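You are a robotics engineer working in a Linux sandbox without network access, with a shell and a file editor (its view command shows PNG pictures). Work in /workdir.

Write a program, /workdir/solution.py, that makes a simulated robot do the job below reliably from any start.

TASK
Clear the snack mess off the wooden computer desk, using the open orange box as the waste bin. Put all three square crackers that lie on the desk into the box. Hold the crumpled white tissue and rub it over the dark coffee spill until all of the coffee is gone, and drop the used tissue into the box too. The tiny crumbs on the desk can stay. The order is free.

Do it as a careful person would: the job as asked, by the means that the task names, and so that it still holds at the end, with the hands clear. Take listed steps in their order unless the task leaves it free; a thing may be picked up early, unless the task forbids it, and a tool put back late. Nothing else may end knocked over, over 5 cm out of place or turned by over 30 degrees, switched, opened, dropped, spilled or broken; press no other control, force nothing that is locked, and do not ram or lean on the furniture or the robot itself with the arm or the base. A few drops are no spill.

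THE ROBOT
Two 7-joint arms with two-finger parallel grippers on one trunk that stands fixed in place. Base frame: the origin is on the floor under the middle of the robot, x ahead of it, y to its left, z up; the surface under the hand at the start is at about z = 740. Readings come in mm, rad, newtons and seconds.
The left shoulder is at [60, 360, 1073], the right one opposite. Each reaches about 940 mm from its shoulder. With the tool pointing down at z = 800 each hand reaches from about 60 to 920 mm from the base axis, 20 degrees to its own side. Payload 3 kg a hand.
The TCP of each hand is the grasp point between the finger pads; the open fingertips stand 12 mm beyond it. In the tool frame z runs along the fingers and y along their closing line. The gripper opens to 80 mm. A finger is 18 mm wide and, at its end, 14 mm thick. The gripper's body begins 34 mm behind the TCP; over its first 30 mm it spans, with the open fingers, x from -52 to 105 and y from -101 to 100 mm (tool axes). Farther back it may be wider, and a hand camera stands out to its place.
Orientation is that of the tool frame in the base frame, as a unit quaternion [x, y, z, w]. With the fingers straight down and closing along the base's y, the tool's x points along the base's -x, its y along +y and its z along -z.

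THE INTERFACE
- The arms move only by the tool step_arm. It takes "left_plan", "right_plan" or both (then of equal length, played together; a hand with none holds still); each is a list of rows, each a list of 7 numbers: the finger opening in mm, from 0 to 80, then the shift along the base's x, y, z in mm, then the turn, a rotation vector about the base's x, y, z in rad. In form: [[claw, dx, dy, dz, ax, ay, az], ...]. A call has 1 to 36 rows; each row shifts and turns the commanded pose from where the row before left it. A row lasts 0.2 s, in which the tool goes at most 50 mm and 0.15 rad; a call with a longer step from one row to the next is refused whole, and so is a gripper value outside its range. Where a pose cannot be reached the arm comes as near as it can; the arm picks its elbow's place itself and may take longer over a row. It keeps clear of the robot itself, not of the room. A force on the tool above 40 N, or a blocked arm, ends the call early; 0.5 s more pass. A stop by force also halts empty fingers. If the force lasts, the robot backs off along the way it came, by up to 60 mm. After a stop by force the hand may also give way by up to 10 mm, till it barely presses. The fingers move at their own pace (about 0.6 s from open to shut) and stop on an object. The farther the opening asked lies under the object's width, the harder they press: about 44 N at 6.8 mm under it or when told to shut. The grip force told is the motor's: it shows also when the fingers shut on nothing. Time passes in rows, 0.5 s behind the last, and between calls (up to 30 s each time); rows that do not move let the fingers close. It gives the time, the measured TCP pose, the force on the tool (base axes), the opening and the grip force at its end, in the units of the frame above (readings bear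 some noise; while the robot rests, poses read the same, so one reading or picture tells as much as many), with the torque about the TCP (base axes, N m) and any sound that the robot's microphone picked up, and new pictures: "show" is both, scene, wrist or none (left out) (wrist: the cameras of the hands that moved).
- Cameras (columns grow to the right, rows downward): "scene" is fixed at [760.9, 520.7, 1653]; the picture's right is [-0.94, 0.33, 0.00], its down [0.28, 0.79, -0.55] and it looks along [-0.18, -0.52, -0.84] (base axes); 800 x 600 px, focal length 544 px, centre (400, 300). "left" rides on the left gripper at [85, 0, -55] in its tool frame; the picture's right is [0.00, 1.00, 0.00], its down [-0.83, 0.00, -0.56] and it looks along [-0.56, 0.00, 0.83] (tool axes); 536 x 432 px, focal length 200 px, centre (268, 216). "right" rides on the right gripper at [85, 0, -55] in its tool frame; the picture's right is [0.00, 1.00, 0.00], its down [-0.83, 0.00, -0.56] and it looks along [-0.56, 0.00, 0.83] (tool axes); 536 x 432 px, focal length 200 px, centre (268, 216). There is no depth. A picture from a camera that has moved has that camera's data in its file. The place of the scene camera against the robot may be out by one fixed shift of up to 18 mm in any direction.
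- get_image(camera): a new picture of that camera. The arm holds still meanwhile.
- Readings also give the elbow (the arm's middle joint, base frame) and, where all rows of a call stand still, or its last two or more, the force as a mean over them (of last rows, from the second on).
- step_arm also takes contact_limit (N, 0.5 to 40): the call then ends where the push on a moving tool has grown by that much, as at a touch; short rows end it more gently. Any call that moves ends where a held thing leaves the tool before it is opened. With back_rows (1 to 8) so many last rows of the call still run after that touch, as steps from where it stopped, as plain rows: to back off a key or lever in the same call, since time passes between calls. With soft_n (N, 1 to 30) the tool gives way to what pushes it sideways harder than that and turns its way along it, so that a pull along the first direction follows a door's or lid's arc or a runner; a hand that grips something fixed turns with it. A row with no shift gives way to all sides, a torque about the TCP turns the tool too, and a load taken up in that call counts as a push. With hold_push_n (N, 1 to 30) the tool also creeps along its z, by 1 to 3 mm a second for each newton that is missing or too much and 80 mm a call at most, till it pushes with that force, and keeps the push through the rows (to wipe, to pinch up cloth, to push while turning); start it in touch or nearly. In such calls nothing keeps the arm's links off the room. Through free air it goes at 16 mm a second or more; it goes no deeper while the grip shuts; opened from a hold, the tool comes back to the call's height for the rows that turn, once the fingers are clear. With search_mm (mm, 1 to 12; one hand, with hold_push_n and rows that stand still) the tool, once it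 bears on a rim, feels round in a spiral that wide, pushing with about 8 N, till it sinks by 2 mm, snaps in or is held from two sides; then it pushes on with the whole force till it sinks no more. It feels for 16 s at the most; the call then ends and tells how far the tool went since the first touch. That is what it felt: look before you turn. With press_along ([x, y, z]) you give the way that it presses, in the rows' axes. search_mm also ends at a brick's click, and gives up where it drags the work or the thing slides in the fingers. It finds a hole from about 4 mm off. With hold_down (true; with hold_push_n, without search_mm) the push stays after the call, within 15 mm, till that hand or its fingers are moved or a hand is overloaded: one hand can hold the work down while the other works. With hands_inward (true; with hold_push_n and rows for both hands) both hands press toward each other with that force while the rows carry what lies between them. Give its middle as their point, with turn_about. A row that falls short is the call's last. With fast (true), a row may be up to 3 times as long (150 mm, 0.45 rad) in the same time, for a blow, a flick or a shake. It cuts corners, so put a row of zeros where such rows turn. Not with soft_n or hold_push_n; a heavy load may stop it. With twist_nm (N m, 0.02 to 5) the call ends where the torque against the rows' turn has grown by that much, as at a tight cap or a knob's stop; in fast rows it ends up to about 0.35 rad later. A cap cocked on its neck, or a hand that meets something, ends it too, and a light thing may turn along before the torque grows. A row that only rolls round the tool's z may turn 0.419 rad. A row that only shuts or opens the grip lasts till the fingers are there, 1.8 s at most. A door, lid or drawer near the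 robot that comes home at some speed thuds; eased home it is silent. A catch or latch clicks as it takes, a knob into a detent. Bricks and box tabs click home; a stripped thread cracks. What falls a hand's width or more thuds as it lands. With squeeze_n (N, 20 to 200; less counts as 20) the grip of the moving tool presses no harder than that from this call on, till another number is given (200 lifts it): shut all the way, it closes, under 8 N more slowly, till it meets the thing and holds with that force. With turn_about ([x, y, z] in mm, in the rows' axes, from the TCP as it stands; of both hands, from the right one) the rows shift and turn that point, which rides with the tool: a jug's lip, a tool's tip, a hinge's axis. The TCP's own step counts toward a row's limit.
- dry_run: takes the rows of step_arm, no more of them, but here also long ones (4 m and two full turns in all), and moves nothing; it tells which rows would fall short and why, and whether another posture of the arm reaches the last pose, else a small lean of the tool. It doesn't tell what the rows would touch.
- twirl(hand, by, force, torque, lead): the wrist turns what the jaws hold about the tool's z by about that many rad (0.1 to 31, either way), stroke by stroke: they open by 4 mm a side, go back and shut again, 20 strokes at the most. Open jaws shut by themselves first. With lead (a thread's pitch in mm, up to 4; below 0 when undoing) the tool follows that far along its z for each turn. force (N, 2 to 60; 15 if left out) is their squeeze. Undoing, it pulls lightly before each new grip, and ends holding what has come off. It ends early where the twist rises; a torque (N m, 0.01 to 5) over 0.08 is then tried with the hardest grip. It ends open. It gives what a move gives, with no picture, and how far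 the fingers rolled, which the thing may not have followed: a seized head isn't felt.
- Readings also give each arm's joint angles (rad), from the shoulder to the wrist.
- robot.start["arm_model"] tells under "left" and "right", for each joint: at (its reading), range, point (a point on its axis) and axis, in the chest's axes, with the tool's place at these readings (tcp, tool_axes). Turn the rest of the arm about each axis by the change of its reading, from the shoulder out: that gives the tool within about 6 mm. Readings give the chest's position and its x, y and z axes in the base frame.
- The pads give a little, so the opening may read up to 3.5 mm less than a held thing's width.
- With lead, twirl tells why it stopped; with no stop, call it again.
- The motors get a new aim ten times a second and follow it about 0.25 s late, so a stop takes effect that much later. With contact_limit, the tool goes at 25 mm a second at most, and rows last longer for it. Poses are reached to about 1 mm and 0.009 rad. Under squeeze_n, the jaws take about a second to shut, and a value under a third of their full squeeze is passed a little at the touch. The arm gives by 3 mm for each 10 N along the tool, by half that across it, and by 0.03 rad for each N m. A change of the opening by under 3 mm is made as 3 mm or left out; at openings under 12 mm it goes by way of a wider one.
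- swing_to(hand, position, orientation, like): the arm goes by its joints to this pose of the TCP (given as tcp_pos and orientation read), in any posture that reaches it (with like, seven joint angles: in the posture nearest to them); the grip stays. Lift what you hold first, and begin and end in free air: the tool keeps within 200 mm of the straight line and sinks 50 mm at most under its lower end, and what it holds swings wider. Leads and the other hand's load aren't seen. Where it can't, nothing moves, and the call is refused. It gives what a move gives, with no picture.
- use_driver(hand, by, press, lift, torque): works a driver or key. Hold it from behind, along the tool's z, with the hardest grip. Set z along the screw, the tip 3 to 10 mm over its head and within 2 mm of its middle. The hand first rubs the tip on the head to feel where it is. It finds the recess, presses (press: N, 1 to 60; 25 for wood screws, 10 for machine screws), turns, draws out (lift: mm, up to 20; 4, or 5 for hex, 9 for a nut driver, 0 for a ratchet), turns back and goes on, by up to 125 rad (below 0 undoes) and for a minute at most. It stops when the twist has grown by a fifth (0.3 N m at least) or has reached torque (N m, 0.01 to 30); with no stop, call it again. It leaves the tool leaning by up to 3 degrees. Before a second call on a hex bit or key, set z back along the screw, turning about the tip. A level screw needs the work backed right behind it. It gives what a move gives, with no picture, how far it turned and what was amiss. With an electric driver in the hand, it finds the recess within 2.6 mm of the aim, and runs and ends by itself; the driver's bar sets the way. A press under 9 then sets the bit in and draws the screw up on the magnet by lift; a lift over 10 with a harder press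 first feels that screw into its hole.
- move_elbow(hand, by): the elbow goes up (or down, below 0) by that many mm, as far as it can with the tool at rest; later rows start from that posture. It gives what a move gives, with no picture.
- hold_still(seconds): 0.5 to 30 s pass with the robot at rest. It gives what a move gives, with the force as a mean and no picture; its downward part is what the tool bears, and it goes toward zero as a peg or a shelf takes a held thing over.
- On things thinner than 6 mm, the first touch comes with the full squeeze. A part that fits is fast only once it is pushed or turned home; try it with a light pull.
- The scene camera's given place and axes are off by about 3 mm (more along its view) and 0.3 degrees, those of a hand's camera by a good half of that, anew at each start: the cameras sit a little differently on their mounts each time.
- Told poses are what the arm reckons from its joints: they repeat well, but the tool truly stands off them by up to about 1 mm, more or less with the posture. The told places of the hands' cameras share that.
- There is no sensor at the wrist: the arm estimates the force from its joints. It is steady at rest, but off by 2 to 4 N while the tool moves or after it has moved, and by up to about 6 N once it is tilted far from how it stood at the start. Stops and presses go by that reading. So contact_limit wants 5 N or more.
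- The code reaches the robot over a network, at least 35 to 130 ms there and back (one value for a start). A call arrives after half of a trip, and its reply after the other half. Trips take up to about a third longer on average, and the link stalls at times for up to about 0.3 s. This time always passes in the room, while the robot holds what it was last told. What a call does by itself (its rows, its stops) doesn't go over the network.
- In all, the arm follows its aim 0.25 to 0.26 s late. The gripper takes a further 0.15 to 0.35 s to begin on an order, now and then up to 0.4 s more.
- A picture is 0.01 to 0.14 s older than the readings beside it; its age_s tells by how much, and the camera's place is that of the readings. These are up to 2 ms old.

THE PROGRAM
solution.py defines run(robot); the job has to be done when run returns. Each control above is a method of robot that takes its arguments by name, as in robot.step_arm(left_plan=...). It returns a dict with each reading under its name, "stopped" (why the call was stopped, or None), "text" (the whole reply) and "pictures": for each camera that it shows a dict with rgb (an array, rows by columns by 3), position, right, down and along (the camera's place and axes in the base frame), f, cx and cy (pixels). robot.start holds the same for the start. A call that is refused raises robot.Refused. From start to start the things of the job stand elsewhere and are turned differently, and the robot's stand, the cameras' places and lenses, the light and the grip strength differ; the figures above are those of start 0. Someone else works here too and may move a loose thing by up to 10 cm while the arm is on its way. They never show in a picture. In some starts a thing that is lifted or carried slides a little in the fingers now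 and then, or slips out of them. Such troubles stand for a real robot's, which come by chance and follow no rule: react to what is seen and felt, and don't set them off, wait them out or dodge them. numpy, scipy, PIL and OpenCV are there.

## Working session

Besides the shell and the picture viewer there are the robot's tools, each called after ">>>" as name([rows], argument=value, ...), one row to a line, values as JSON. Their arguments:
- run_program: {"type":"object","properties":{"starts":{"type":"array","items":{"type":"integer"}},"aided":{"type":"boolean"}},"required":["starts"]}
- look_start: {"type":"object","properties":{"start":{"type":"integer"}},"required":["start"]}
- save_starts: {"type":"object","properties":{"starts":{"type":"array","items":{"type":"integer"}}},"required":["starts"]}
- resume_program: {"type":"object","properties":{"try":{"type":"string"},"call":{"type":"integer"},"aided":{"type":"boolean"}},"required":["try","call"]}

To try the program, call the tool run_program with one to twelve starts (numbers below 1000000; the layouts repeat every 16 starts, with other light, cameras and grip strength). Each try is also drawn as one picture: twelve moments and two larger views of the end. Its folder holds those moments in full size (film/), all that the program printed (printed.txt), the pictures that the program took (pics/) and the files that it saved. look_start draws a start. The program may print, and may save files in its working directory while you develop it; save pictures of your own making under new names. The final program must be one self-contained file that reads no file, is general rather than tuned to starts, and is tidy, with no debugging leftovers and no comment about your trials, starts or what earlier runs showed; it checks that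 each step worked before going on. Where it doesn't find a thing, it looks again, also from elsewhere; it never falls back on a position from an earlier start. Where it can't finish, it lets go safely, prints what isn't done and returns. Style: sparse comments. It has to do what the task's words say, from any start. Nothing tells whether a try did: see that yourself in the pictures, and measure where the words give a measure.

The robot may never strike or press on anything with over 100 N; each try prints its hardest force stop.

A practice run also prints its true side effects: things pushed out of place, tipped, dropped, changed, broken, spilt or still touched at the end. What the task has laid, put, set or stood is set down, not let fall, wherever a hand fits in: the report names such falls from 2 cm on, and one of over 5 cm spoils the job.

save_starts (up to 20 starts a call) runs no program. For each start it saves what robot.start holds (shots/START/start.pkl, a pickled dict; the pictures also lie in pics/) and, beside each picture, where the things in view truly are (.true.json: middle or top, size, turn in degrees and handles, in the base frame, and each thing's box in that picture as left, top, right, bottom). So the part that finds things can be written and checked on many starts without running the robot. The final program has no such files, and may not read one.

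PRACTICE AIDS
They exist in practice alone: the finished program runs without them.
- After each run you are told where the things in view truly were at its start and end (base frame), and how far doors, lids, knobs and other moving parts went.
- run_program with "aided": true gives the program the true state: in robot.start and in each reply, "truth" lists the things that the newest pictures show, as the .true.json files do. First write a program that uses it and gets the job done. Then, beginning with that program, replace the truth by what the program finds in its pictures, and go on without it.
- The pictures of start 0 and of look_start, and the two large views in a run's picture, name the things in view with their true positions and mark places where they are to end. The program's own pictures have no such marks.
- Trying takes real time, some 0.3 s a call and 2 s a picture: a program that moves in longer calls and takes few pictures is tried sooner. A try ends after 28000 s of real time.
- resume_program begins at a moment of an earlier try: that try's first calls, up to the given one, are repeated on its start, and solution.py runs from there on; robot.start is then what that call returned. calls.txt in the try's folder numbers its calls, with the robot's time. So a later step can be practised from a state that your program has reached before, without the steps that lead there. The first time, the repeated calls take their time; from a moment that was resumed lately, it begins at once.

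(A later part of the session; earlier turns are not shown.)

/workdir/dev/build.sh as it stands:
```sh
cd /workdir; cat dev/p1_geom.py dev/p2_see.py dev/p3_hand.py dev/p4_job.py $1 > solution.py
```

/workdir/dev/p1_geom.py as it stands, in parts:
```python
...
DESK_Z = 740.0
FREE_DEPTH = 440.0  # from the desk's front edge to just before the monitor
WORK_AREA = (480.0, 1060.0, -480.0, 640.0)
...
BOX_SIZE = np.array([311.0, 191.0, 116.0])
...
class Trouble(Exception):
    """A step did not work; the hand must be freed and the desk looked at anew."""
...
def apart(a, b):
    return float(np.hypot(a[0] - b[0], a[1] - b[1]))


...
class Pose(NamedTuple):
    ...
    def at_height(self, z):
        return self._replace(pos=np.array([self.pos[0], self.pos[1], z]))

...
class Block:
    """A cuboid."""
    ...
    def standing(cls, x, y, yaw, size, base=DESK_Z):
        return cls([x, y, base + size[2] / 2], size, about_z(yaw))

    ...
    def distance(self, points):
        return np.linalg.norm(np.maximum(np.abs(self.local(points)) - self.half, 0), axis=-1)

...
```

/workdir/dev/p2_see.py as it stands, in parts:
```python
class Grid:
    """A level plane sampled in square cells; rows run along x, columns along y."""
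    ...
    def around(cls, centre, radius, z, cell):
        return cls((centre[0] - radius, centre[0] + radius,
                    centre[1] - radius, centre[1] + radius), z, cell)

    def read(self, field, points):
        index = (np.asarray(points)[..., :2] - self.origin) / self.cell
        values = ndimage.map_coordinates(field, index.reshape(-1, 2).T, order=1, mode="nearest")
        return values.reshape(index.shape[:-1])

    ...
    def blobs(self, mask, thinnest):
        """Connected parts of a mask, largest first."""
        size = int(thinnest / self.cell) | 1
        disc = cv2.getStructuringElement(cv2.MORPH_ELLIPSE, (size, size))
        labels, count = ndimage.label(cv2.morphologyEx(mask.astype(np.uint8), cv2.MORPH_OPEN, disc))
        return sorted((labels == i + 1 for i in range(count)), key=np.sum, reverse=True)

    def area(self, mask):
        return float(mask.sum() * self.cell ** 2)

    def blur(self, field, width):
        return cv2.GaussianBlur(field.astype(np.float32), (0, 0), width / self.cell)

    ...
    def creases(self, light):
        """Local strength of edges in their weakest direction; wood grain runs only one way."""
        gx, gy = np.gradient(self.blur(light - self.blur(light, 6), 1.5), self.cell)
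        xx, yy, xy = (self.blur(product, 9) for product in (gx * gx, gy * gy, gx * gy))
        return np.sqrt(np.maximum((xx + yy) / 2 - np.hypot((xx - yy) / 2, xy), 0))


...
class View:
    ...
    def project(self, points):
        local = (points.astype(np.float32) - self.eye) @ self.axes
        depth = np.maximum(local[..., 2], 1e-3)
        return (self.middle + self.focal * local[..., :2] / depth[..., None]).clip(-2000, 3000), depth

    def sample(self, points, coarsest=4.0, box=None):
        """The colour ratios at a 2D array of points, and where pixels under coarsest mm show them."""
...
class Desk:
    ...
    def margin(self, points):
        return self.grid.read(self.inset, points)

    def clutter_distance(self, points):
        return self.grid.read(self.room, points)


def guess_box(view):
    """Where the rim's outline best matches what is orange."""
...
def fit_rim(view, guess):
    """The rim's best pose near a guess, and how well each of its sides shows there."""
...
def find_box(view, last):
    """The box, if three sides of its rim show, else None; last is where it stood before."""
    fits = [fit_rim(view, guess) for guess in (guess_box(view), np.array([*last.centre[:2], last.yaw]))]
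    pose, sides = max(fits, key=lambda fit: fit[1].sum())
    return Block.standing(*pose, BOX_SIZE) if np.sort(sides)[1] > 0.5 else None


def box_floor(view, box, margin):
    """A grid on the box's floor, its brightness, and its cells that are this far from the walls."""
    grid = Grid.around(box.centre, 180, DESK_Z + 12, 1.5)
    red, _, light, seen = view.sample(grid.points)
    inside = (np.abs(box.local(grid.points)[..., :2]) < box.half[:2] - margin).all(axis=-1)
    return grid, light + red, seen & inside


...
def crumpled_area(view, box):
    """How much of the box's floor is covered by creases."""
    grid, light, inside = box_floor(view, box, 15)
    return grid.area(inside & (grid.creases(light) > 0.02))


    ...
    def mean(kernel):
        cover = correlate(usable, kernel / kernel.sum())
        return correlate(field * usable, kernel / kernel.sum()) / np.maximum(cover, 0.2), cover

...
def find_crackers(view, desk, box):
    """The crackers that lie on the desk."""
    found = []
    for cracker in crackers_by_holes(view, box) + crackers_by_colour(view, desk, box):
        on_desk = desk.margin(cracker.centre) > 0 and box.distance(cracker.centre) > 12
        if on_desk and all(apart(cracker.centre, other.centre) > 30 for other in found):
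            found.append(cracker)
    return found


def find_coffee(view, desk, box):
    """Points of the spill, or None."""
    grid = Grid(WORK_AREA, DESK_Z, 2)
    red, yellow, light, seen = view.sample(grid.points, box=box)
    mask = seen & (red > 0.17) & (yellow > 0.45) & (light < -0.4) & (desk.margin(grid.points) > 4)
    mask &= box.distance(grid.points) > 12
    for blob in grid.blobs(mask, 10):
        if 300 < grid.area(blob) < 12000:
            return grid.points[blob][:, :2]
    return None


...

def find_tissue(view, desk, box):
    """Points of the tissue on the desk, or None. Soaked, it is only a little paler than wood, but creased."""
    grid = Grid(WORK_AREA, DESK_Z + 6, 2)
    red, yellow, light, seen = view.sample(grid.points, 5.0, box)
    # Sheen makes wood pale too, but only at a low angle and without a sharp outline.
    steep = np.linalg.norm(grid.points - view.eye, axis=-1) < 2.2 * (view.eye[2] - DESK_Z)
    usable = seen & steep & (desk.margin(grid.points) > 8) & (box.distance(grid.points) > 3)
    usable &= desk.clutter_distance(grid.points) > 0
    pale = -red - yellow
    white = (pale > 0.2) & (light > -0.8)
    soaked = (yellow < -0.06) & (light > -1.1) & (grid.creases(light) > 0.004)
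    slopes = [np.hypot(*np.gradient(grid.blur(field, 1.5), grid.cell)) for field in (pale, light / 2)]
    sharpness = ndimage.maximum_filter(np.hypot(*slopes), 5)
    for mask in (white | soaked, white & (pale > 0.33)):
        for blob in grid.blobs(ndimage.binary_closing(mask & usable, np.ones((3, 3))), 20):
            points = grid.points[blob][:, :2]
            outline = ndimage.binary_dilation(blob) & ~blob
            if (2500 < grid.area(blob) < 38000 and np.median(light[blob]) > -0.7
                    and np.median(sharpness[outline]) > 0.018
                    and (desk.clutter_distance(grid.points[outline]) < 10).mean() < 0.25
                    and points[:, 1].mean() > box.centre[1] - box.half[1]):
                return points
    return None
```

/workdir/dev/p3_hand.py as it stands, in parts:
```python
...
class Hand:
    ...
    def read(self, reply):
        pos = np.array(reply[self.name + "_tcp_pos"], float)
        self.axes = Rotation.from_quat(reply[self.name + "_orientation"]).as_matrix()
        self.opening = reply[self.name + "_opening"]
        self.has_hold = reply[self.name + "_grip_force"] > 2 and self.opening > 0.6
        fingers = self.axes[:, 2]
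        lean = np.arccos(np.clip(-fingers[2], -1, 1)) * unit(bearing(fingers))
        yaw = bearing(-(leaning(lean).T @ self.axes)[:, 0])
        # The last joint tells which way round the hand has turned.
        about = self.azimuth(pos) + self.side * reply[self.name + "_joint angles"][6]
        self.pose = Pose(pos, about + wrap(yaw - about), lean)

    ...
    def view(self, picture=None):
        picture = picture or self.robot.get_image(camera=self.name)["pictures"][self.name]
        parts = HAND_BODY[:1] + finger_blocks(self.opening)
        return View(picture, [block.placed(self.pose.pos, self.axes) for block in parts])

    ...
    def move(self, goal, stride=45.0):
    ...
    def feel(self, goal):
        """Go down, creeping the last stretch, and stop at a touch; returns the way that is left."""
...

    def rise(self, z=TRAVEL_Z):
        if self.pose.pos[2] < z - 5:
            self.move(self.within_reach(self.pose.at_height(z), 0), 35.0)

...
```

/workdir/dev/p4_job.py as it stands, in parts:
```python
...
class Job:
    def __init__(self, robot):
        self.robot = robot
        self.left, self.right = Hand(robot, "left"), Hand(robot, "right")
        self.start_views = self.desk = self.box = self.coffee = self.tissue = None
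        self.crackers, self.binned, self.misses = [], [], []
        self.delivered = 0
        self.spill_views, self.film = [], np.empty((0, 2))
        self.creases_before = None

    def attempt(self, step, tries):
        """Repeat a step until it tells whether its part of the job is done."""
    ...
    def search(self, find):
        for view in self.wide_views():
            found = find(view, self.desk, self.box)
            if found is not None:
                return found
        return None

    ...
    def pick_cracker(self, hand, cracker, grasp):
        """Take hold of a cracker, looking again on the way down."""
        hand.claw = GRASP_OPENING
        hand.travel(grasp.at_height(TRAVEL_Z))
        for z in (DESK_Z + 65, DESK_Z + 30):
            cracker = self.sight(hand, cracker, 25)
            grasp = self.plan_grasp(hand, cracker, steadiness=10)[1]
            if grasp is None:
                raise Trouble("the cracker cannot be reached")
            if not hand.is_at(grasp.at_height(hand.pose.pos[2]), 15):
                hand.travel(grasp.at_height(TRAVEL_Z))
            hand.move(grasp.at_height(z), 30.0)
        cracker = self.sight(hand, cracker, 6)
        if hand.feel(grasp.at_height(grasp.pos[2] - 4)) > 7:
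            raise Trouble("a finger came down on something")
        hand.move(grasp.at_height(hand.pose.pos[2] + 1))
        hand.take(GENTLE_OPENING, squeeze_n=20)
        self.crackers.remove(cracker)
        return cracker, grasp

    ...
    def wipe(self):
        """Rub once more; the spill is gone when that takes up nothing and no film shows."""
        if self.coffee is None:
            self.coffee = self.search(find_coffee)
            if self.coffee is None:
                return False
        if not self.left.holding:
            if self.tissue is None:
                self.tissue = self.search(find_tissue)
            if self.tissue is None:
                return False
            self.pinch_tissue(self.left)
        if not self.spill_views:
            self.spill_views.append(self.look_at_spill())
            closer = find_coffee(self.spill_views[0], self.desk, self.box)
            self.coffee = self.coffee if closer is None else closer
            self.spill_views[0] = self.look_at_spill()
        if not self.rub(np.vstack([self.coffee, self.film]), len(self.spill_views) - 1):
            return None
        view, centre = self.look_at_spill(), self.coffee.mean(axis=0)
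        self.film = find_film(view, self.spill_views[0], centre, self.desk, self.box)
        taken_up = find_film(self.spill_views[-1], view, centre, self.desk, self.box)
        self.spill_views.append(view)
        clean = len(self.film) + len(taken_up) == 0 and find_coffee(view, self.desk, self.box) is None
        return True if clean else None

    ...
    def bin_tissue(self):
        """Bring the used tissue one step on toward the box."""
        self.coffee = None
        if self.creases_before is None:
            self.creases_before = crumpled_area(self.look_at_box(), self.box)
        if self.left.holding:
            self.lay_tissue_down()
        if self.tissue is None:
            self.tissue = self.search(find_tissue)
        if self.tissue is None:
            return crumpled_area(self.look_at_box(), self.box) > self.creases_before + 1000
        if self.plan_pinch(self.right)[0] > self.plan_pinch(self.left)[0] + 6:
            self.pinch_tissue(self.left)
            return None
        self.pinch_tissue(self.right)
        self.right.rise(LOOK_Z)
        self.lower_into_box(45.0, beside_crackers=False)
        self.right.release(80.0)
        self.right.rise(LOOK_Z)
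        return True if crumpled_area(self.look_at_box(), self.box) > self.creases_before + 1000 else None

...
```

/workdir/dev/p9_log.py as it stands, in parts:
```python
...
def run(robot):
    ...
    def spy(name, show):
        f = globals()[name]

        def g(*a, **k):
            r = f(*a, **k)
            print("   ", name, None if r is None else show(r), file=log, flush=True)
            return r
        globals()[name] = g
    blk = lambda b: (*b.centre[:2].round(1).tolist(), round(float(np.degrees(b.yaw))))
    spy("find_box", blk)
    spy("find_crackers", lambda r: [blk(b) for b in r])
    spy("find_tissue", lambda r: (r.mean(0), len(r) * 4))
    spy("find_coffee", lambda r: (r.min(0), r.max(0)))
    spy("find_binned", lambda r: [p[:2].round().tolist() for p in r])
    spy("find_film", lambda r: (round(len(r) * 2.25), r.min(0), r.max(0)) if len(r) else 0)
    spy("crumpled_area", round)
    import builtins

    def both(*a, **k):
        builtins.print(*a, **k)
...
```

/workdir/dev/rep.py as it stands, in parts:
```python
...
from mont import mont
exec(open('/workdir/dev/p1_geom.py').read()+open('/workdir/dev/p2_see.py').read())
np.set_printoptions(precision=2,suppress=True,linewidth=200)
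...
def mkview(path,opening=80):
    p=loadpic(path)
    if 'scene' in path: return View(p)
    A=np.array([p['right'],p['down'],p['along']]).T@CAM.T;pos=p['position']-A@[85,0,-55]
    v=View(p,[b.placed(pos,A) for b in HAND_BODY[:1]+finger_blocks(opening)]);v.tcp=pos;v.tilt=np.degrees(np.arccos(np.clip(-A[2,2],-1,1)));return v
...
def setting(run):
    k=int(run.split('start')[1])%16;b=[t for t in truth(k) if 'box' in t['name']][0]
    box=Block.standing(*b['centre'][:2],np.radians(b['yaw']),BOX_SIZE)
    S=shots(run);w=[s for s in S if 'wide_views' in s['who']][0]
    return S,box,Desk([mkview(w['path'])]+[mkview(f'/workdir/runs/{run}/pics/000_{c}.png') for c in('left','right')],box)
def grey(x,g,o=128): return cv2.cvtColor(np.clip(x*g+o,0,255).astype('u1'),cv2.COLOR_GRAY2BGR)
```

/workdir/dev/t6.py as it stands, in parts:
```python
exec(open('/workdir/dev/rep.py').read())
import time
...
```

View /tmp/a.png

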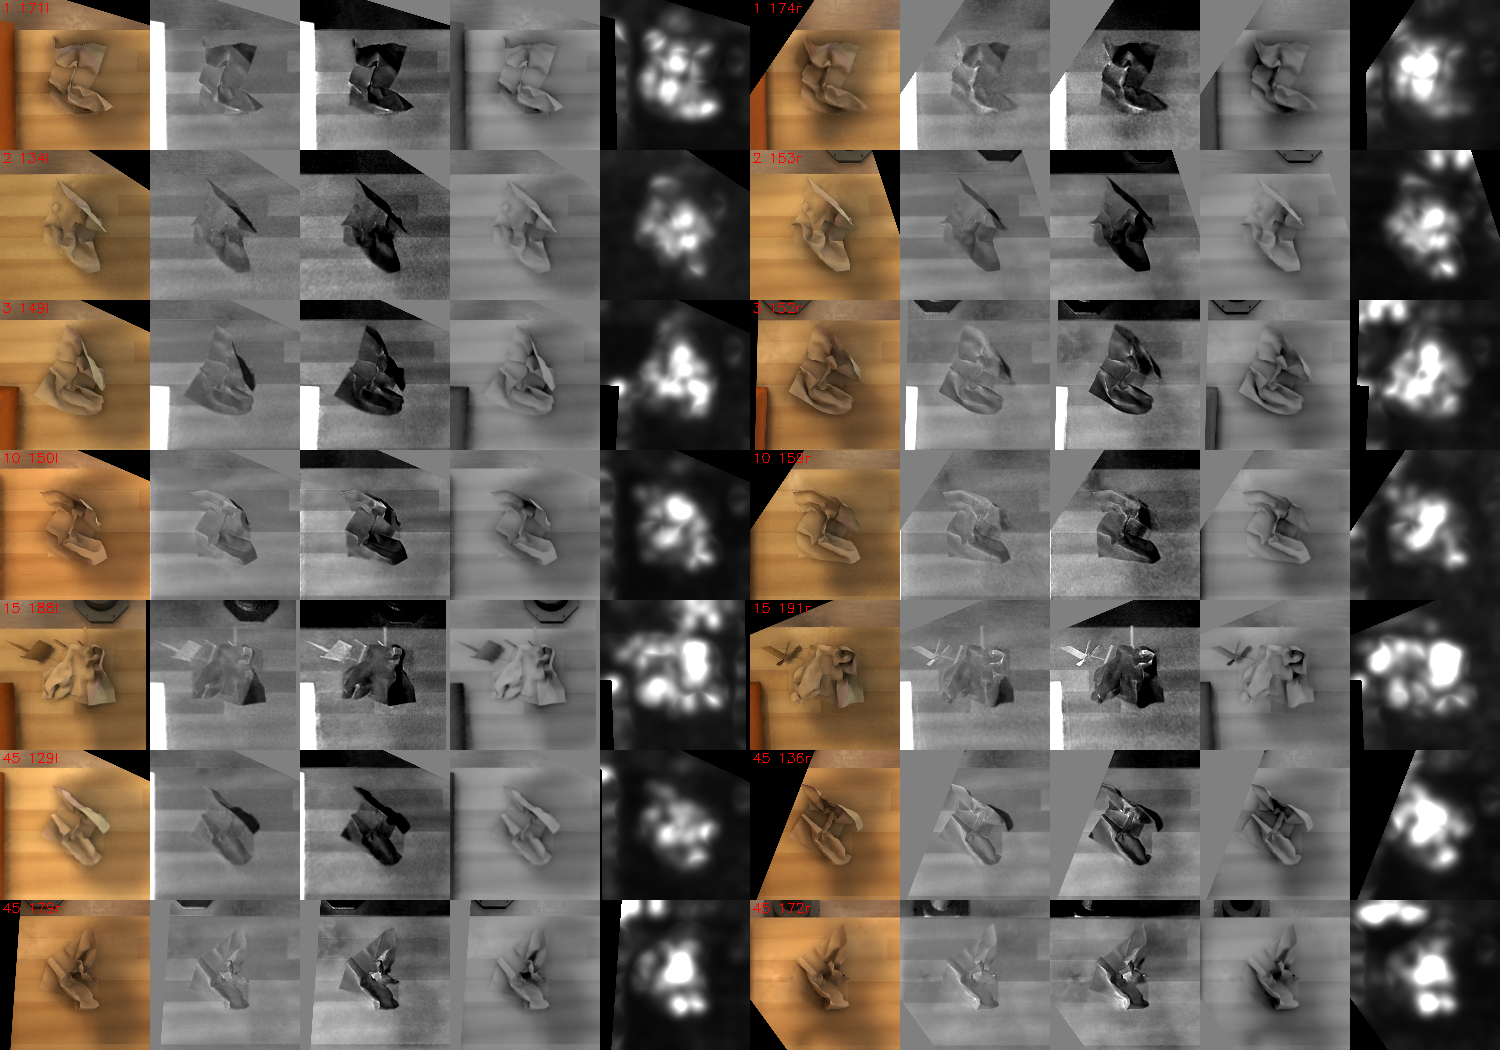

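```bash
cd /workdir; cat > /tmp/v.py <<'E'
exec(open('/workdir/dev/rep.py').read())
def creased(view,desk,box,thr=0.007):
    grid = Grid(WORK_AREA, DESK_Z + 10, 2)
    red, yellow, light, seen = view.sample(grid.points, 5.0, box)
    usable = seen & (desk.margin(grid.points) > 4) & (box.distance(grid.points) > 4) & (desk.clutter_distance(grid.points) > 4)
    usable &= grid.points[...,0] < desk.front+FREE_DEPTH-40
    inner=ndimage.distance_transform_edt(usable)*grid.cell>16
    c=grid.creases(light)
    out=[]
    for b in grid.blobs(ndimage.binary_fill_holes((c>thr)&inner),30):
        out.append((grid.points[b][:,:2].mean(0),grid.area(b),float(np.median(yellow[b])),float(np.median(red[b])),float(np.median(light[b])),float(np.percentile(c[b],75))))
    return out
for run in sys.argv[1:]:
    S,box,desk=setting(run)
    for s in S:
        if not any(w in s['who'] for w in('wide_views','pinch','lay_','spill')): continue
        try: v=mkview(s['path'],s['op'])
        except Trouble: continue
        t=[t for t in s['truth'] if t[0]=='crum']
        o=creased(v,desk,box)
        txt=[]
        for c,a,y,r,l,k in o:
            if a<3000: continue
            d=apart(c,t[0][1]) if t else 999
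            txt.append((f'T d{d:.0f}' if d<50 else f'F{c.round()}')+f' a{a:.0f} y{y:.2f} r{r:.2f} l{l:.1f} c{k:.3f}')
        print(run[9:],s['n'],s['cam'][0],s['who'].replace('view<','')[:12],int(v.eye[2]),int(t[0][1][2]) if t else '-',' | '.join(txt))
E
python3 /tmp/v.py 013_start1 013_start2 013_start3 013_start10 013_start45 2>&1 | cut -c1-170
```

```text
1 5 l wide_views<s 1074 745 F[782. 142.] a3384 y0.48 r0.22 l-0.5 c0.011
1 117 l pinch_tissue 980 745 F[785. 149.] a3700 y0.34 r0.18 l-0.5 c0.011
1 119 l pinch_tissue 838 745 
1 126 r look_at_spil 933 933 F[781. 138.] a3576 y0.20 r0.13 l-0.8 c0.011
1 128 r look_at_spil 931 933 F[782. 138.] a3420 y0.20 r0.15 l-0.9 c0.011
1 139 r look_at_spil 933 927 
1 152 r look_at_spil 934 926 
1 163 r look_at_spil 933 925 
1 171 l lay_tissue_d 979 751 T d7 a16400 y-0.15 r-0.05 l-0.2 c0.015
1 174 r pinch_tissue 965 751 T d3 a14916 y-0.15 r-0.04 l-0.5 c0.019
1 176 r pinch_tissue 824 751 T d19 a10748 y-0.10 r-0.01 l-0.6 c0.023
2 6 l wide_views<s 1075 745 F[735.  95.] a3344 y0.45 r0.22 l-0.6 c0.011
2 80 l pinch_tissue 980 745 F[734. 101.] a3496 y0.34 r0.20 l-0.5 c0.011
2 82 l pinch_tissue 839 745 
2 89 r look_at_spil 933 932 F[732.  89.] a3528 y0.27 r0.15 l-0.9 c0.011
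2 91 r look_at_spil 932 932 F[732.  88.] a3528 y0.25 r0.14 l-0.9 c0.011
2 102 r look_at_spil 933 927 
2 115 r look_at_spil 934 926 
2 126 r look_at_spil 934 927 
2 134 l lay_tissue_d 980 752 T d6 a11560 y-0.16 r-0.06 l-0.2 c0.015
2 136 l wide_views<s 1074 752 T d15 a11556 y-0.11 r-0.05 l0.0 c0.014
2 139 r pinch_tissue 982 752 T d5 a10636 y-0.18 r-0.07 l-0.3 c0.016
2 142 l wide_views<s 1075 752 T d15 a11444 y-0.10 r-0.05 l0.0 c0.014
2 145 r pinch_tissue 980 752 T d14 a12732 y-0.17 r-0.06 l-0.2 c0.015
2 147 r pinch_tissue 981 752 T d4 a11652 y-0.18 r-0.07 l-0.3 c0.016
2 150 l wide_views<s 1074 752 T d16 a10984 y-0.11 r-0.05 l0.0 c0.014
2 153 r pinch_tissue 981 752 T d3 a11340 y-0.17 r-0.06 l-0.2 c0.016
2 155 r pinch_tissue 839 752 T d25 a11224 y-0.21 r-0.07 l-0.3 c0.022
3 6 l wide_views<s 1074 745 F[736. 144.] a6544 y0.01 r0.00 l0.0 c0.021
3 97 l pinch_tissue 980 745 F[737. 152.] a6528 y0.02 r0.02 l0.0 c0.022
3 99 l pinch_tissue 838 745 
3 106 r look_at_spil 933 930 F[737. 138.] a6668 y-0.03 r0.01 l-0.3 c0.022
3 107 r look_at_spil 932 930 F[736. 138.] a6564 y-0.03 r0.01 l-0.3 c0.022
3 118 r look_at_spil 934 924 
3 129 r look_at_spil 933 922 
3 141 r look_at_spil 933 923 
3 149 l lay_tissue_d 980 752 T d12 a13488 y-0.17 r-0.06 l-0.3 c0.019
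3 152 r pinch_tissue 980 752 T d6 a17404 y-0.13 r-0.03 l-0.4 c0.018
3 154 r pinch_tissue 842 752 T d15 a19092 y-0.15 r-0.05 l-0.5 c0.021
10 5 l wide_views<s 1074 745 F[736. 141.] a6728 y0.04 r0.02 l0.0 c0.023
10 97 l pinch_tissue 980 745 F[732. 150.] a3696 y0.37 r0.19 l-0.5 c0.012
10 99 l pinch_tissue 838 745 
10 106 r look_at_spil 934 933 F[733. 139.] a3936 y0.16 r0.10 l-0.7 c0.012
10 108 r look_at_spil 933 933 F[733. 139.] a3860 y0.16 r0.11 l-0.7 c0.012
10 119 r look_at_spil 933 931 
10 132 r look_at_spil 933 932 
10 142 r look_at_spil 932 933 
10 150 l lay_tissue_d 979 753 T d11 a12452 y-0.11 r-0.03 l-0.4 c0.016
10 153 r pinch_tissue 981 753 T d3 a14600 y-0.07 r-0.01 l-0.4 c0.019
10 155 r pinch_tissue 980 753 T d11 a13156 y-0.10 r-0.03 l-0.3 c0.015
10 157 r pinch_tissue 964 753 T d2 a14920 y-0.08 r-0.01 l-0.5 c0.018
10 159 r pinch_tissue 980 753 T d6 a13440 y-0.10 r-0.02 l-0.3 c0.018
10 161 r pinch_tissue 840 753 T d19 a10264 y-0.09 r-0.01 l-0.5 c0.026
45 5 l wide_views<s 1073 745 F[734. 144.] a5676 y0.01 r0.01 l-0.0 c0.018
45 79 l pinch_tissue 980 745 
45 81 l pinch_tissue 838 745 
45 88 r look_at_spil 933 927 F[731. 138.] a3760 y0.28 r0.15 l-0.8 c0.012
45 89 r look_at_spil 933 927 F[731. 138.] a3764 y0.27 r0.15 l-0.8 c0.012
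45 99 r look_at_spil 933 925 
45 111 r look_at_spil 933 924 
45 121 r look_at_spil 933 924 
45 129 l lay_tissue_d 979 751 T d17 a10828 y-0.17 r-0.07 l-0.3 c0.015
45 131 l wide_views<s 1074 751 T d21 a9280 y-0.13 r-0.06 l0.1 c0.013
45 134 r pinch_tissue 980 751 T d6 a16904 y-0.07 r-0.00 l-0.5 c0.018
45 136 r pinch_tissue 966 751 T d10 a14172 y-0.09 r-0.02 l-0.5 c0.021
45 138 r pinch_tissue 825 751 T d16 a13676 y-0.07 r0.00 l-0.6 c0.027 | F[880. 349.] a4700 y0.03 r0.04 l-0.5 c0.019
45 158 l wide_views<s 1074 749 T d27 a7964 y-0.11 r-0.05 l0.0 c0.016
45 161 r pinch_tissue 981 749 T d7 a12224 y-0.08 r-0.02 l-0.4 c0.021
45 163 r pinch_tissue 840 749 T d18 a11028 y-0.11 r-0.02 l-0.5 c0.024
45 166 r pinch_tissue 981 749 T d12 a10728 y-0.08 r-0.01 l-0.4 c0.022
45 168 r pinch_tissue 994 749 T d11 a11644 y-0.08 r-0.01 l-0.5 c0.021
45 170 r pinch_tissue 981 749 T d11 a10916 y-0.09 r-0.02 l-0.4 c0.021
45 172 r pinch_tissue 980 749 T d13 a11352 y-0.08 r-0.01 l-0.4 c0.022
45 174 r pinch_tissue 840 749 T d17 a10020 y-0.00 r0.03 l-0.6 c0.027
45 177 r pinch_tissue 949 749 T d27 a7560 y-0.09 r-0.02 l-0.4 c0.027
45 179 r pinch_tissue 980 749 T d12 a10920 y-0.09 r-0.02 l-0.4 c0.021
45 181 r pinch_tissue 840 749 T d13 a12144 y-0.10 r-0.02 l-0.3 c0.024
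```

```bash
cd /workdir; cat > /tmp/v.py <<'E'
exec(open('/workdir/dev/rep.py').read())
ims=[]
for run in sys.argv[1:]:
    S,box,desk=setting(run)
    for s in S:
        if 'look_at_box' not in s['who'] or 'bin_t' not in s['who'] and s['op']>10: continue
        if s['op']>10: continue
        v=mkview(s['path'],s['op'])
        g=np.array([*box.centre[:2],box.yaw])
        p,sd=fit_rim(v,g);p2,sd2=fit_rim(v,guess_box(v))
        print(run[9:],s['n'],(p-g),sd,'| free',(p2-g)[:2],sd2)
        for d in ((50,0),(0,50),(40,40),(-30,70)):
            p,sd=fit_rim(v,g+[*d,0]);print('      wrong',d,(p-g-[*d,0]),sd)
        ims.append(cv2.resize(cv2.imread(s['path']),None,fx=.7,fy=.7))
while len(ims)%4: ims.append(ims[0]*0)
cv2.imwrite('/tmp/a.png',np.vstack([np.hstack(ims[i:i+4]) for i in range(0,len(ims),4)]))
E
python3 /tmp/v.py 013_start1 013_start2 013_start3 013_start10 013_start15 013_start45 2>&1 | cut -c1-170
```

```text
1 183 [ 1.49  1.8  -0.01] [0.74 0.22 0.89 0.99] | free [1.45 1.82] [0.76 0.22 0.88 0.99]
      wrong (50, 0) [-2.9   3.31 -0.01] [-0.16  0.22  0.18  0.89]
      wrong (0, 50) [ 1.1  -8.86 -0.  ] [ 0.57 -0.03  0.69  0.17]
      wrong (40, 40) [ 5.95  1.94 -0.  ] [ 0.06 -0.    0.27  0.14]
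      wrong (-30, 70) [ 11.85 -11.73   0.01] [ 0.05 -0.02  0.05  0.2 ]
2 162 [-0.16  0.51  0.  ] [ 0.95 -0.08  0.83  1.  ] | free [-0.14  0.72] [ 0.95 -0.08  0.83  0.99]
      wrong (50, 0) [ 4.82 -6.98  0.01] [ 0.42 -0.12 -0.04  0.88]
      wrong (0, 50) [ -0.15 -49.4    0.  ] [ 0.95 -0.08  0.83  1.  ]
      wrong (40, 40) [ 15.6  -13.75  -0.02] [ 0.48 -0.04  0.06  0.03]
      wrong (-30, 70) [-7.91 14.79 -0.08] [0.09 0.15 0.25 0.  ]
3 161 [-0.67 -0.63  0.  ] [0.92 0.03 0.89 0.99] | free [-0.79 -0.61] [0.92 0.03 0.89 0.99]
      wrong (50, 0) [-29.18  -1.58   0.01] [ 0.87 -0.03  0.84  0.28]
      wrong (0, 50) [ 1.9  -1.23 -0.  ] [-0.01  0.11  0.25  0.88]
      wrong (40, 40) [-13.05   7.88  -0.01] [-0.01 -0.04  0.29  0.25]
      wrong (-30, 70) [-16.38 -13.55  -0.11] [-0.01 -0.01  0.29  0.08]
10 168 [ 0.01  0.56 -0.  ] [0.84 0.27 0.91 0.88] | free [0.19 0.74] [0.8  0.27 0.94 0.88]
      wrong (50, 0) [ 1.86  0.55 -0.01] [-0.08  0.24  0.19  0.75]
      wrong (0, 50) [  0.09 -12.69   0.  ] [ 0.59 -0.02  0.77  0.09]
      wrong (40, 40) [13.22  2.93 -0.08] [ 0.01 -0.01  0.06  0.12]
      wrong (-30, 70) [  8.6  -16.35   0.06] [ 0.06 -0.01  0.03  0.1 ]
15 200 [0.68 0.05 0.  ] [0.94 1.   0.93 0.23] | free [0.55 0.02] [0.95 1.   0.93 0.23]
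      wrong (50, 0) [-15.91   1.04  -0.  ] [0.83 0.02 0.81 0.  ]
      wrong (0, 50) [-1.12 -1.69  0.  ] [-0.01  0.89  0.26  0.11]
      wrong (40, 40) [-4.11  7.62 -0.03] [-0.    0.05  0.2   0.06]
      wrong (-30, 70) [ 3.51 15.31  0.04] [0.   0.05 0.12 0.03]
45 145 [ 0.61 -2.88 -0.  ] [0.91 0.3  0.35 0.86] | free [ 1.05 -2.88] [0.89 0.29 0.35 0.86]
      wrong (50, 0) [ 5.24 -2.89 -0.  ] [-0.05  0.31  0.21  0.71]
      wrong (0, 50) [  0.27 -15.29   0.01] [0.67 0.09 0.17 0.12]
      wrong (40, 40) [-14.89  -2.21   0.03] [0.06 0.06 0.01 0.11]
      wrong (-30, 70) [-16.99 -13.1    0.08] [0.05 0.   0.04 0.1 ]
45 146 [ 0.5  -1.35  0.  ] [0.91 0.34 0.36 0.94] | free [ 0.02 -1.53] [0.9  0.34 0.36 0.95]
      wrong (50, 0) [ 5.16 -1.5  -0.01] [0.01 0.35 0.24 0.81]
      wrong (0, 50) [  0.56 -13.43   0.01] [0.66 0.08 0.17 0.1 ]
      wrong (40, 40) [-13.85   0.35   0.03] [0.04 0.06 0.02 0.09]
      wrong (-30, 70) [-13.65 -13.57   0.09] [-0.01  0.03  0.04  0.08]
45 148 [ 0.5  -0.49 -0.  ] [0.87 0.01 0.4  0.98] | free [ 0.7  -0.59] [0.85 0.03 0.39 0.98]
      wrong (50, 0) [-7.52 -1.03  0.01] [-0.01 -0.03  0.23  0.85]
      wrong (0, 50) [  0.5  -16.91  -0.  ] [0.75 0.06 0.2  0.07]
      wrong (40, 40) [-0.7  -2.31 -0.03] [0.01 0.17 0.02 0.13]
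      wrong (-30, 70) [9.5  0.39 0.06] [0.21 0.09 0.05 0.04]
45 150 [ 0.5  -1.54 -0.  ] [0.91 0.15 0.38 0.91] | free [ 0.71 -1.51] [0.9  0.15 0.38 0.92]
      wrong (50, 0) [-9.2  -1.14 -0.  ] [-0.06  0.24  0.09  0.83]
      wrong (0, 50) [  0.49 -19.19   0.01] [0.76 0.05 0.22 0.08]
      wrong (40, 40) [-3.62  1.09  0.07] [0.05 0.06 0.08 0.1 ]
      wrong (-30, 70) [-6.46  1.16 -0.08] [0.13 0.11 0.07 0.02]
45 188 [ 0.54 -1.83  0.  ] [0.92 0.22 0.97 0.88] | free [ 0.56 -1.64] [0.91 0.22 0.97 0.88]
      wrong (50, 0) [ 4.47 -1.62  0.  ] [-0.05  0.24  0.51  0.76]
      wrong (0, 50) [  0.54 -17.15   0.01] [ 0.7  -0.    0.83  0.06]
      wrong (40, 40) [-14.49  14.97  -0.03] [0.06 0.   0.11 0.08]
      wrong (-30, 70) [13.5  -5.92  0.06] [0.03 0.   0.05 0.07]
```

View /tmp/a.png

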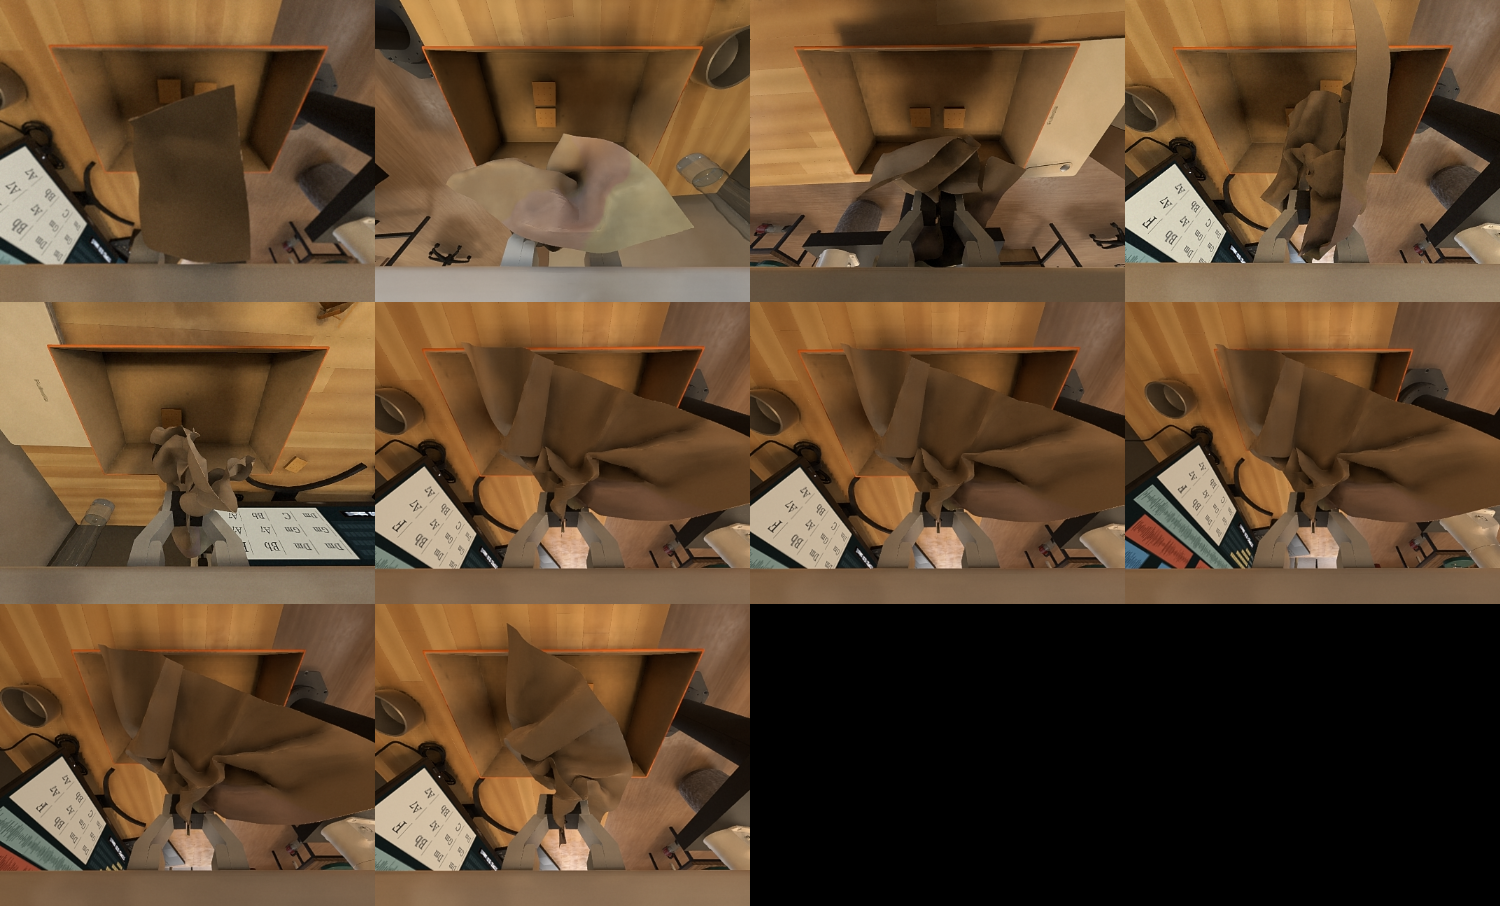

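```bash
cd /workdir; cat > /tmp/v.py <<'E'
exec(open('/workdir/dev/rep.py').read())
rows=[]
for run in sys.argv[1:]:
    S,box,desk=setting(run)
    L=[s for s in S if s['who'].startswith('view<look_at_box<bin_t')]
    row=[]
    for s in (L[0],L[-1]):
        v=mkview(s['path'],s['op'])
        g,l,ins=box_floor(v,box,15);c=g.creases(l)
        print(run,s['n'],[round(g.area(ins&(c>t))) for t in (0.007,0.01,0.014,0.02,0.03)],end='  ')
        px,_=v.project(g.points);im=cv2.remap(cv2.imread(s['path']),px,None,cv2.INTER_LINEAR)
        row+=[cv2.convertScaleAbs(im,alpha=1.6),grey(c*ins,8000,0)]
    print()
    sp=[s for s in S if 'look_at_spill' in s['who']]
    for s in (sp[1],sp[-1]):
        v=mkview(s['path'],s['op']);c=find_coffee(mkview(sp[1]['path'],sp[1]['op']),desk,box).mean(0)
        g=Grid.around(c,120,740,1);px,_=v.project(g.points);row.append(cv2.convertScaleAbs(cv2.remap(cv2.imread(s['path']),px,None,cv2.INTER_LINEAR),alpha=1.2))
    rows.append(np.hstack(row))
cv2.imwrite('/tmp/a.png',np.vstack(rows))
E
python3 /tmp/v.py 013_start1 013_start2 013_start3 013_start10 013_start15 013_start45 2>&1 | cut -c1-170
```

```text
013_start1 165 [11662, 6836, 2948, 736, 0]  013_start1 190 [16702, 12197, 6656, 2092, 254]  
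013_start2 128 [9054, 6896, 4205, 2115, 567]  013_start2 169 [17467, 13905, 10550, 6534, 1996]  
013_start3 143 [9047, 5553, 2198, 479, 0]  013_start3 168 [20104, 15890, 11882, 7216, 1415]  
013_start10 144 [13172, 9340, 5159, 1809, 423]  013_start10 175 [21994, 17194, 12645, 6977, 2776]  
013_start15 182 [4896, 2673, 1224, 369, 20]  013_start15 207 [14888, 12285, 8260, 4797, 1251]  
013_start45 123 [12568, 8577, 4414, 1580, 448]  013_start45 195 [16636, 12884, 9313, 6059, 1568]  
```

View /tmp/a.png

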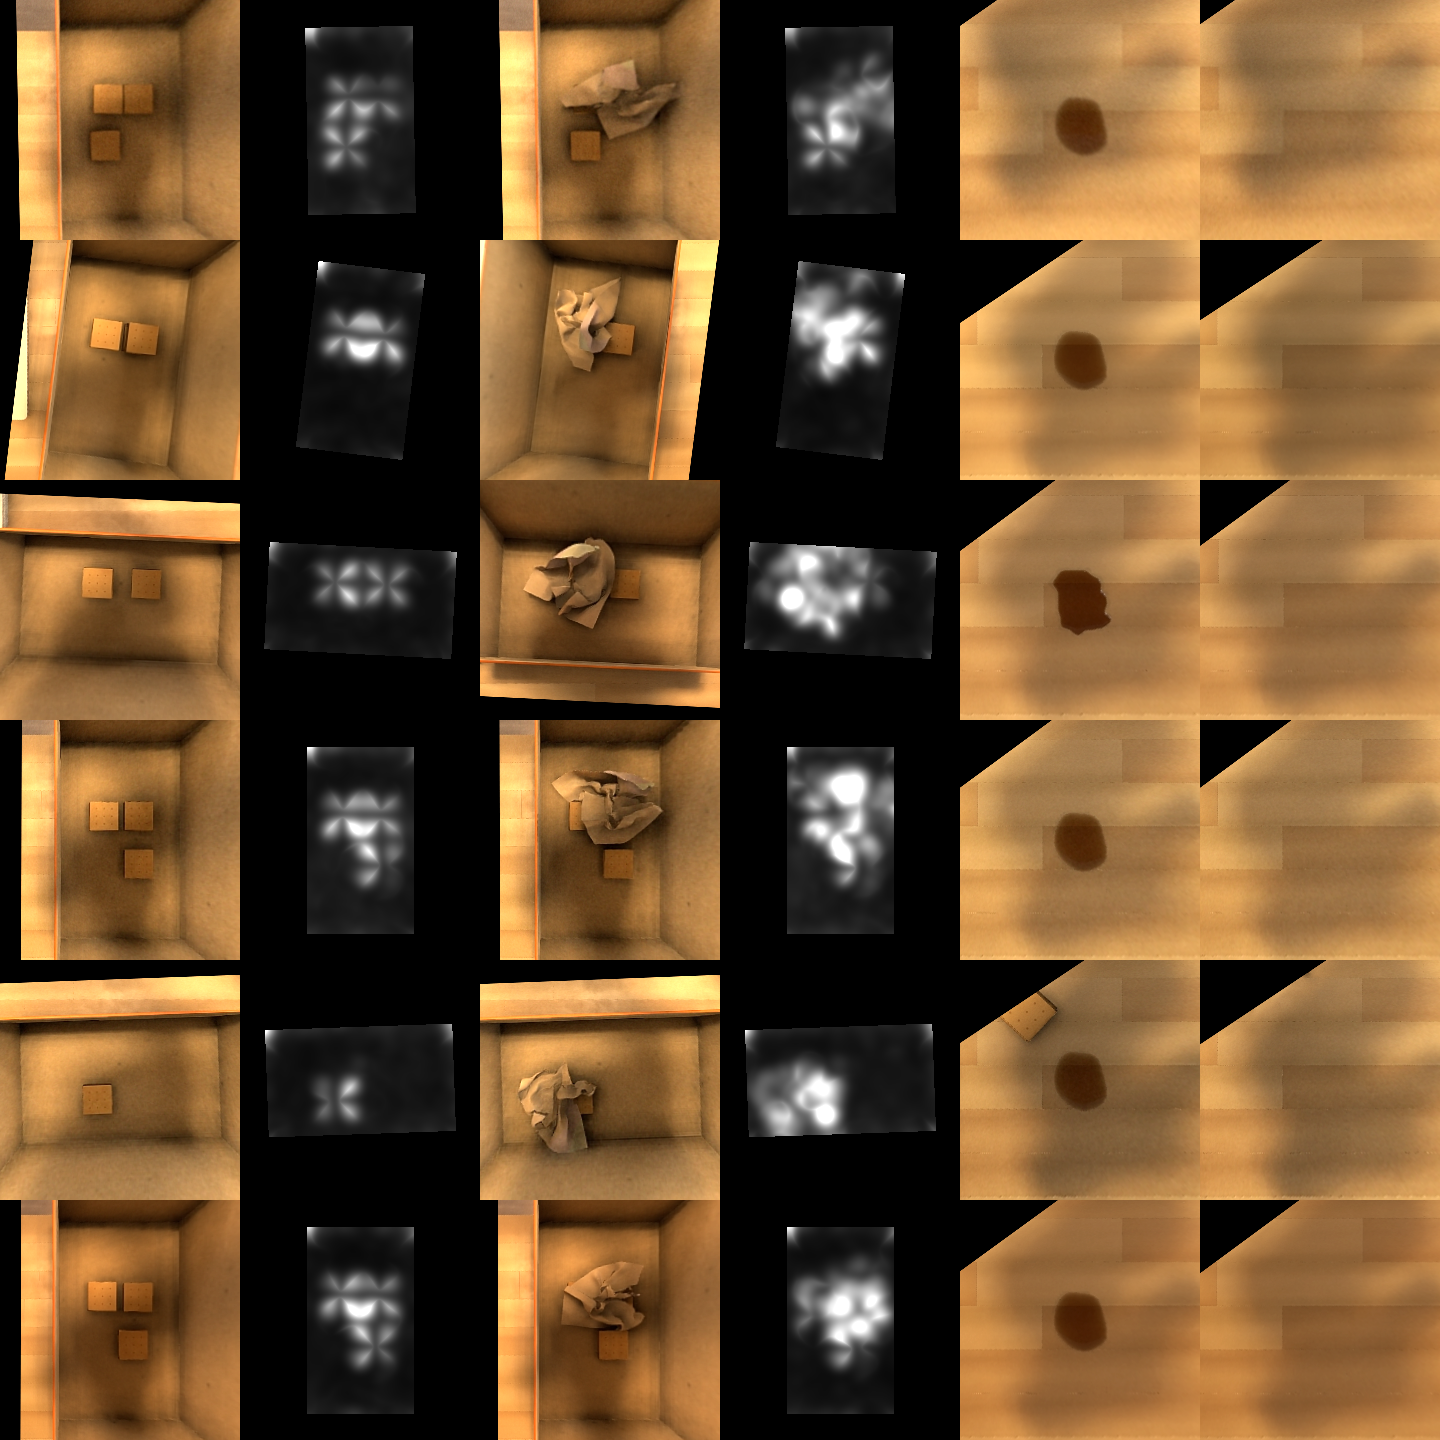

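```bash
cd /workdir; python3 - <<'E'
import re
def sub(path,a,b):
    s=open(path).read();assert s.count(a)==1,(path,a,s.count(a));open(path,'w').write(s.replace(a,b))
P2,P3,P4,P9=['dev/p2_see.py','dev/p3_hand.py','dev/p4_job.py','dev/p9_log.py']
sub(P2,'''"""The box, if three sides of its rim show, else None; last is where it stood before."""''',
 '''"""The box, if a long and a short side of its rim show, else None; last is where it stood before."""''')
sub(P2,'''    return Block.standing(*pose, BOX_SIZE) if np.sort(sides)[1] > 0.5 else None''',
'''    shows = min(sides[::2].max(), sides[1::2].max()) > 0.5 and sides.sum() > 1.7
    return Block.standing(*pose, BOX_SIZE) if shows else None''')
sub(P2,"(grid.creases(light) > 0.02))","(grid.creases(light) > 0.012))")
sub(P2,'''        on_desk = desk.margin(cracker.centre) > 0 and box.distance(cracker.centre) > 12
        if on_desk and all(''','''        on_desk = desk.margin(cracker.centre) > 0 and cracker.centre[0] < desk.front + FREE_DEPTH
        if on_desk and box.distance(cracker.centre) > 12 and all(''')
s=open(P2).read()
s=s[:s.index('def find_tissue')]+'''def find_clean_tissue(view, desk, box):
    """Points of the white tissue on the desk, or None."""
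    grid = Grid(WORK_AREA, DESK_Z + 6, 2)
    red, yellow, light, seen = view.sample(grid.points, 5.0, box)
    # Sheen makes wood pale too, but only at a low angle and without a sharp outline.
    steep = np.linalg.norm(grid.points - view.eye, axis=-1) < 2.2 * (view.eye[2] - DESK_Z)
    usable = seen & steep & (desk.margin(grid.points) > 8) & (box.distance(grid.points) > 3)
    usable &= (desk.clutter_distance(grid.points) > 0) & (light > -0.8)
    pale = -red - yellow
    slopes = [np.hypot(*np.gradient(grid.blur(field, 1.5), grid.cell)) for field in (pale, light / 2)]
    sharpness = ndimage.maximum_filter(np.hypot(*slopes), 5)
    for white in (pale > 0.2, pale > 0.33):
        for blob in grid.blobs(ndimage.binary_closing(white & usable, np.ones((3, 3))), 20):
            points = grid.points[blob][:, :2]
            outline = ndimage.binary_dilation(blob) & ~blob
            if (2500 < grid.area(blob) < 38000 and np.median(light[blob]) > -0.7
                    and np.median(sharpness[outline]) > 0.018
                    and (desk.clutter_distance(grid.points[outline]) < 10).mean() < 0.25
                    and points[:, 1].mean() > box.centre[1] - box.half[1]):
                return points
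    return None


def find_used_tissue(view, desk, box):
    """Points of the tissue on the desk, or None. Soaked, it has the wood's colour, but it is creased."""
    grid = Grid(WORK_AREA, DESK_Z + 10, 2)
    red, yellow, light, seen = view.sample(grid.points, 5.0, box)
    room = np.min([desk.margin(grid.points), box.distance(grid.points), desk.clutter_distance(grid.points)], axis=0)
    usable = seen & (room > 4) & (grid.points[..., 0] < desk.front + FREE_DEPTH - 40)
    usable = ndimage.distance_transform_edt(usable) * grid.cell > 16
    for blob in grid.blobs(ndimage.binary_fill_holes(usable & (grid.creases(light) > 0.007)), 30):
        points = grid.points[blob][:, :2]
        if (grid.area(blob) > 5000 and is_coffee(red, yellow, light)[blob].mean() < 0.15
                and points[:, 1].mean() > box.centre[1] - box.half[1]):
            return points
    return find_clean_tissue(view, desk, box)
'''
s=s.replace('''def find_coffee(view''','''def is_coffee(red, yellow, light):
    return (red > 0.17) & (yellow > 0.45) & (light < -0.4)


def find_coffee(view''').replace('''    mask = seen & (red > 0.17) & (yellow > 0.45) & (light < -0.4) & (desk.margin(grid.points) > 4)
    mask &= box.distance(grid.points) > 12
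''','''    mask = seen & is_coffee(red, yellow, light) & (desk.margin(grid.points) > 4) & (box.distance(grid.points) > 12)
''')
open(P2,'w').write(s)
sub(P3,'''        self.has_hold = reply[self.name + "_grip_force"] > 2 and self.opening > 0.6''',
'''        self.has_hold = self.opening > 0.6 and (self.claw == 0 or reply[self.name + "_grip_force"] > 2)''')
sub(P3,'''    def rise(self''','''    def lift_off(self):
        """Rise until the fingertips are just clear of what they touch; the arm is springy."""
        clear = self.pose.at_height(self.pose.pos[2] + 1.4)
        for _ in range(6):
            self.move(clear)
            if self.pose.pos[2] > clear.pos[2] - 0.6:
                return
        raise Trouble(f"the {self.name} hand did not come clear of the desk")

    def rise(self''')
sub(P4,'''        if hand.feel(grasp.at_height(grasp.pos[2] - 4)) > 7:
            raise Trouble("a finger came down on something")
        hand.move(grasp.at_height(hand.pose.pos[2] + 1))
''','''        if hand.feel(grasp.at_height(grasp.pos[2] - 4)) > 7:
            raise Trouble("a finger came down on something")
        hand.lift_off()
''')
s=open(P4).read()
s=s.replace("find_tissue(","self.find_tissue(").replace("self.search(find_tissue)","self.search(self.find_tissue)")
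s=s.replace("        self.creases_before = None\n\n","        self.find_tissue, self.creases_before = find_clean_tissue, None\n\n")
s=s.replace('''        self.tissue = None
        hand.feel(pinch''','''        self.tissue, self.find_tissue = None, find_used_tissue
        hand.feel(pinch''')
s=s.replace("self.creases_before + 1000","self.creases_before + 1500")
open(P4,'w').write(s)
sub(P9,'''    spy("find_tissue", lambda r: (r.mean(0), len(r) * 4))''','''    spy("find_clean_tissue", lambda r: (r.mean(0), len(r) * 4))
    spy("find_used_tissue", lambda r: (r.mean(0), len(r) * 4))''')
E
grep -n "find_tissue\|creases_before" dev/p4_job.py
cat > dev/t7.py <<'E'
exec(open('/workdir/dev/rep.py').read())
for run in sys.argv[1:]:
    S,box,desk=setting(run);used=False;out=[]
    for s in S:
        if 'spill' in s['who']: used=True
        if not any(w in s['who'] for w in('wide_views','pinch','lay_','spill')): continue
        v=mkview(s['path'],s['op'])
        t=[t for t in s['truth'] if t[0]=='crum']
        f=(find_used_tissue if used else find_clean_tissue)(v,desk,box)
        lies=t and t[0][1][2]<770
        if f is None: out.append(f"{s['n']}:MISS" if lies else '.')
        else: out.append(f"{apart(f.mean(0),t[0][1]):.0f}" if lies else f"{s['n']}:FALSE{f.mean(0).round()}")
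    print(run,*out)
E
python3 dev/t7.py 013_start1 013_start2 013_start3 013_start10 013_start15 013_start45
```

```text
37:        self.find_tissue, self.creases_before = find_clean_tissue, None
133:        self.tissue = self.find_tissue(view, self.desk, self.box)
365:            self.tissue = self.find_tissue(hand.view(), self.desk, self.box)
371:        self.tissue = self.find_tissue(hand.view(), self.desk, self.box)
374:        self.tissue, self.find_tissue = None, find_used_tissue
408:                self.tissue = self.search(self.find_tissue)
433:        self.tissue = self.find_tissue(hand.view(), self.desk, self.box)
438:        if self.creases_before is None:
439:            self.creases_before = crumpled_area(self.look_at_box(), self.box)
443:            self.tissue = self.search(self.find_tissue)
445:            return crumpled_area(self.look_at_box(), self.box) > self.creases_before + 1500
454:        return True if crumpled_area(self.look_at_box(), self.box) > self.creases_before + 1500 else None
013_start1 1 2 10 . . . . . 7 3 19
013_start2 2 1 11 . . . . . 6 15 5 15 14 4 16 3 25
013_start3 3 3 14 . . . . . 12 6 15
013_start10 2 1 14 . . . . . 11 3 11 2 6 19
013_start15 4 3 3 3 3 12 10 4 129:MISS 9 4 16 . . . . . 10 12 17 211:MISS 217:MISS 220:MISS 225:MISS 231:MISS 237:MISS 240:MISS 243:MISS 245:MISS 247:MISS 367
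013_start45 2 3 14 . . . . . 17 21 6 10 16 27 7 18 12 11 11 13 17 27 12 13
```

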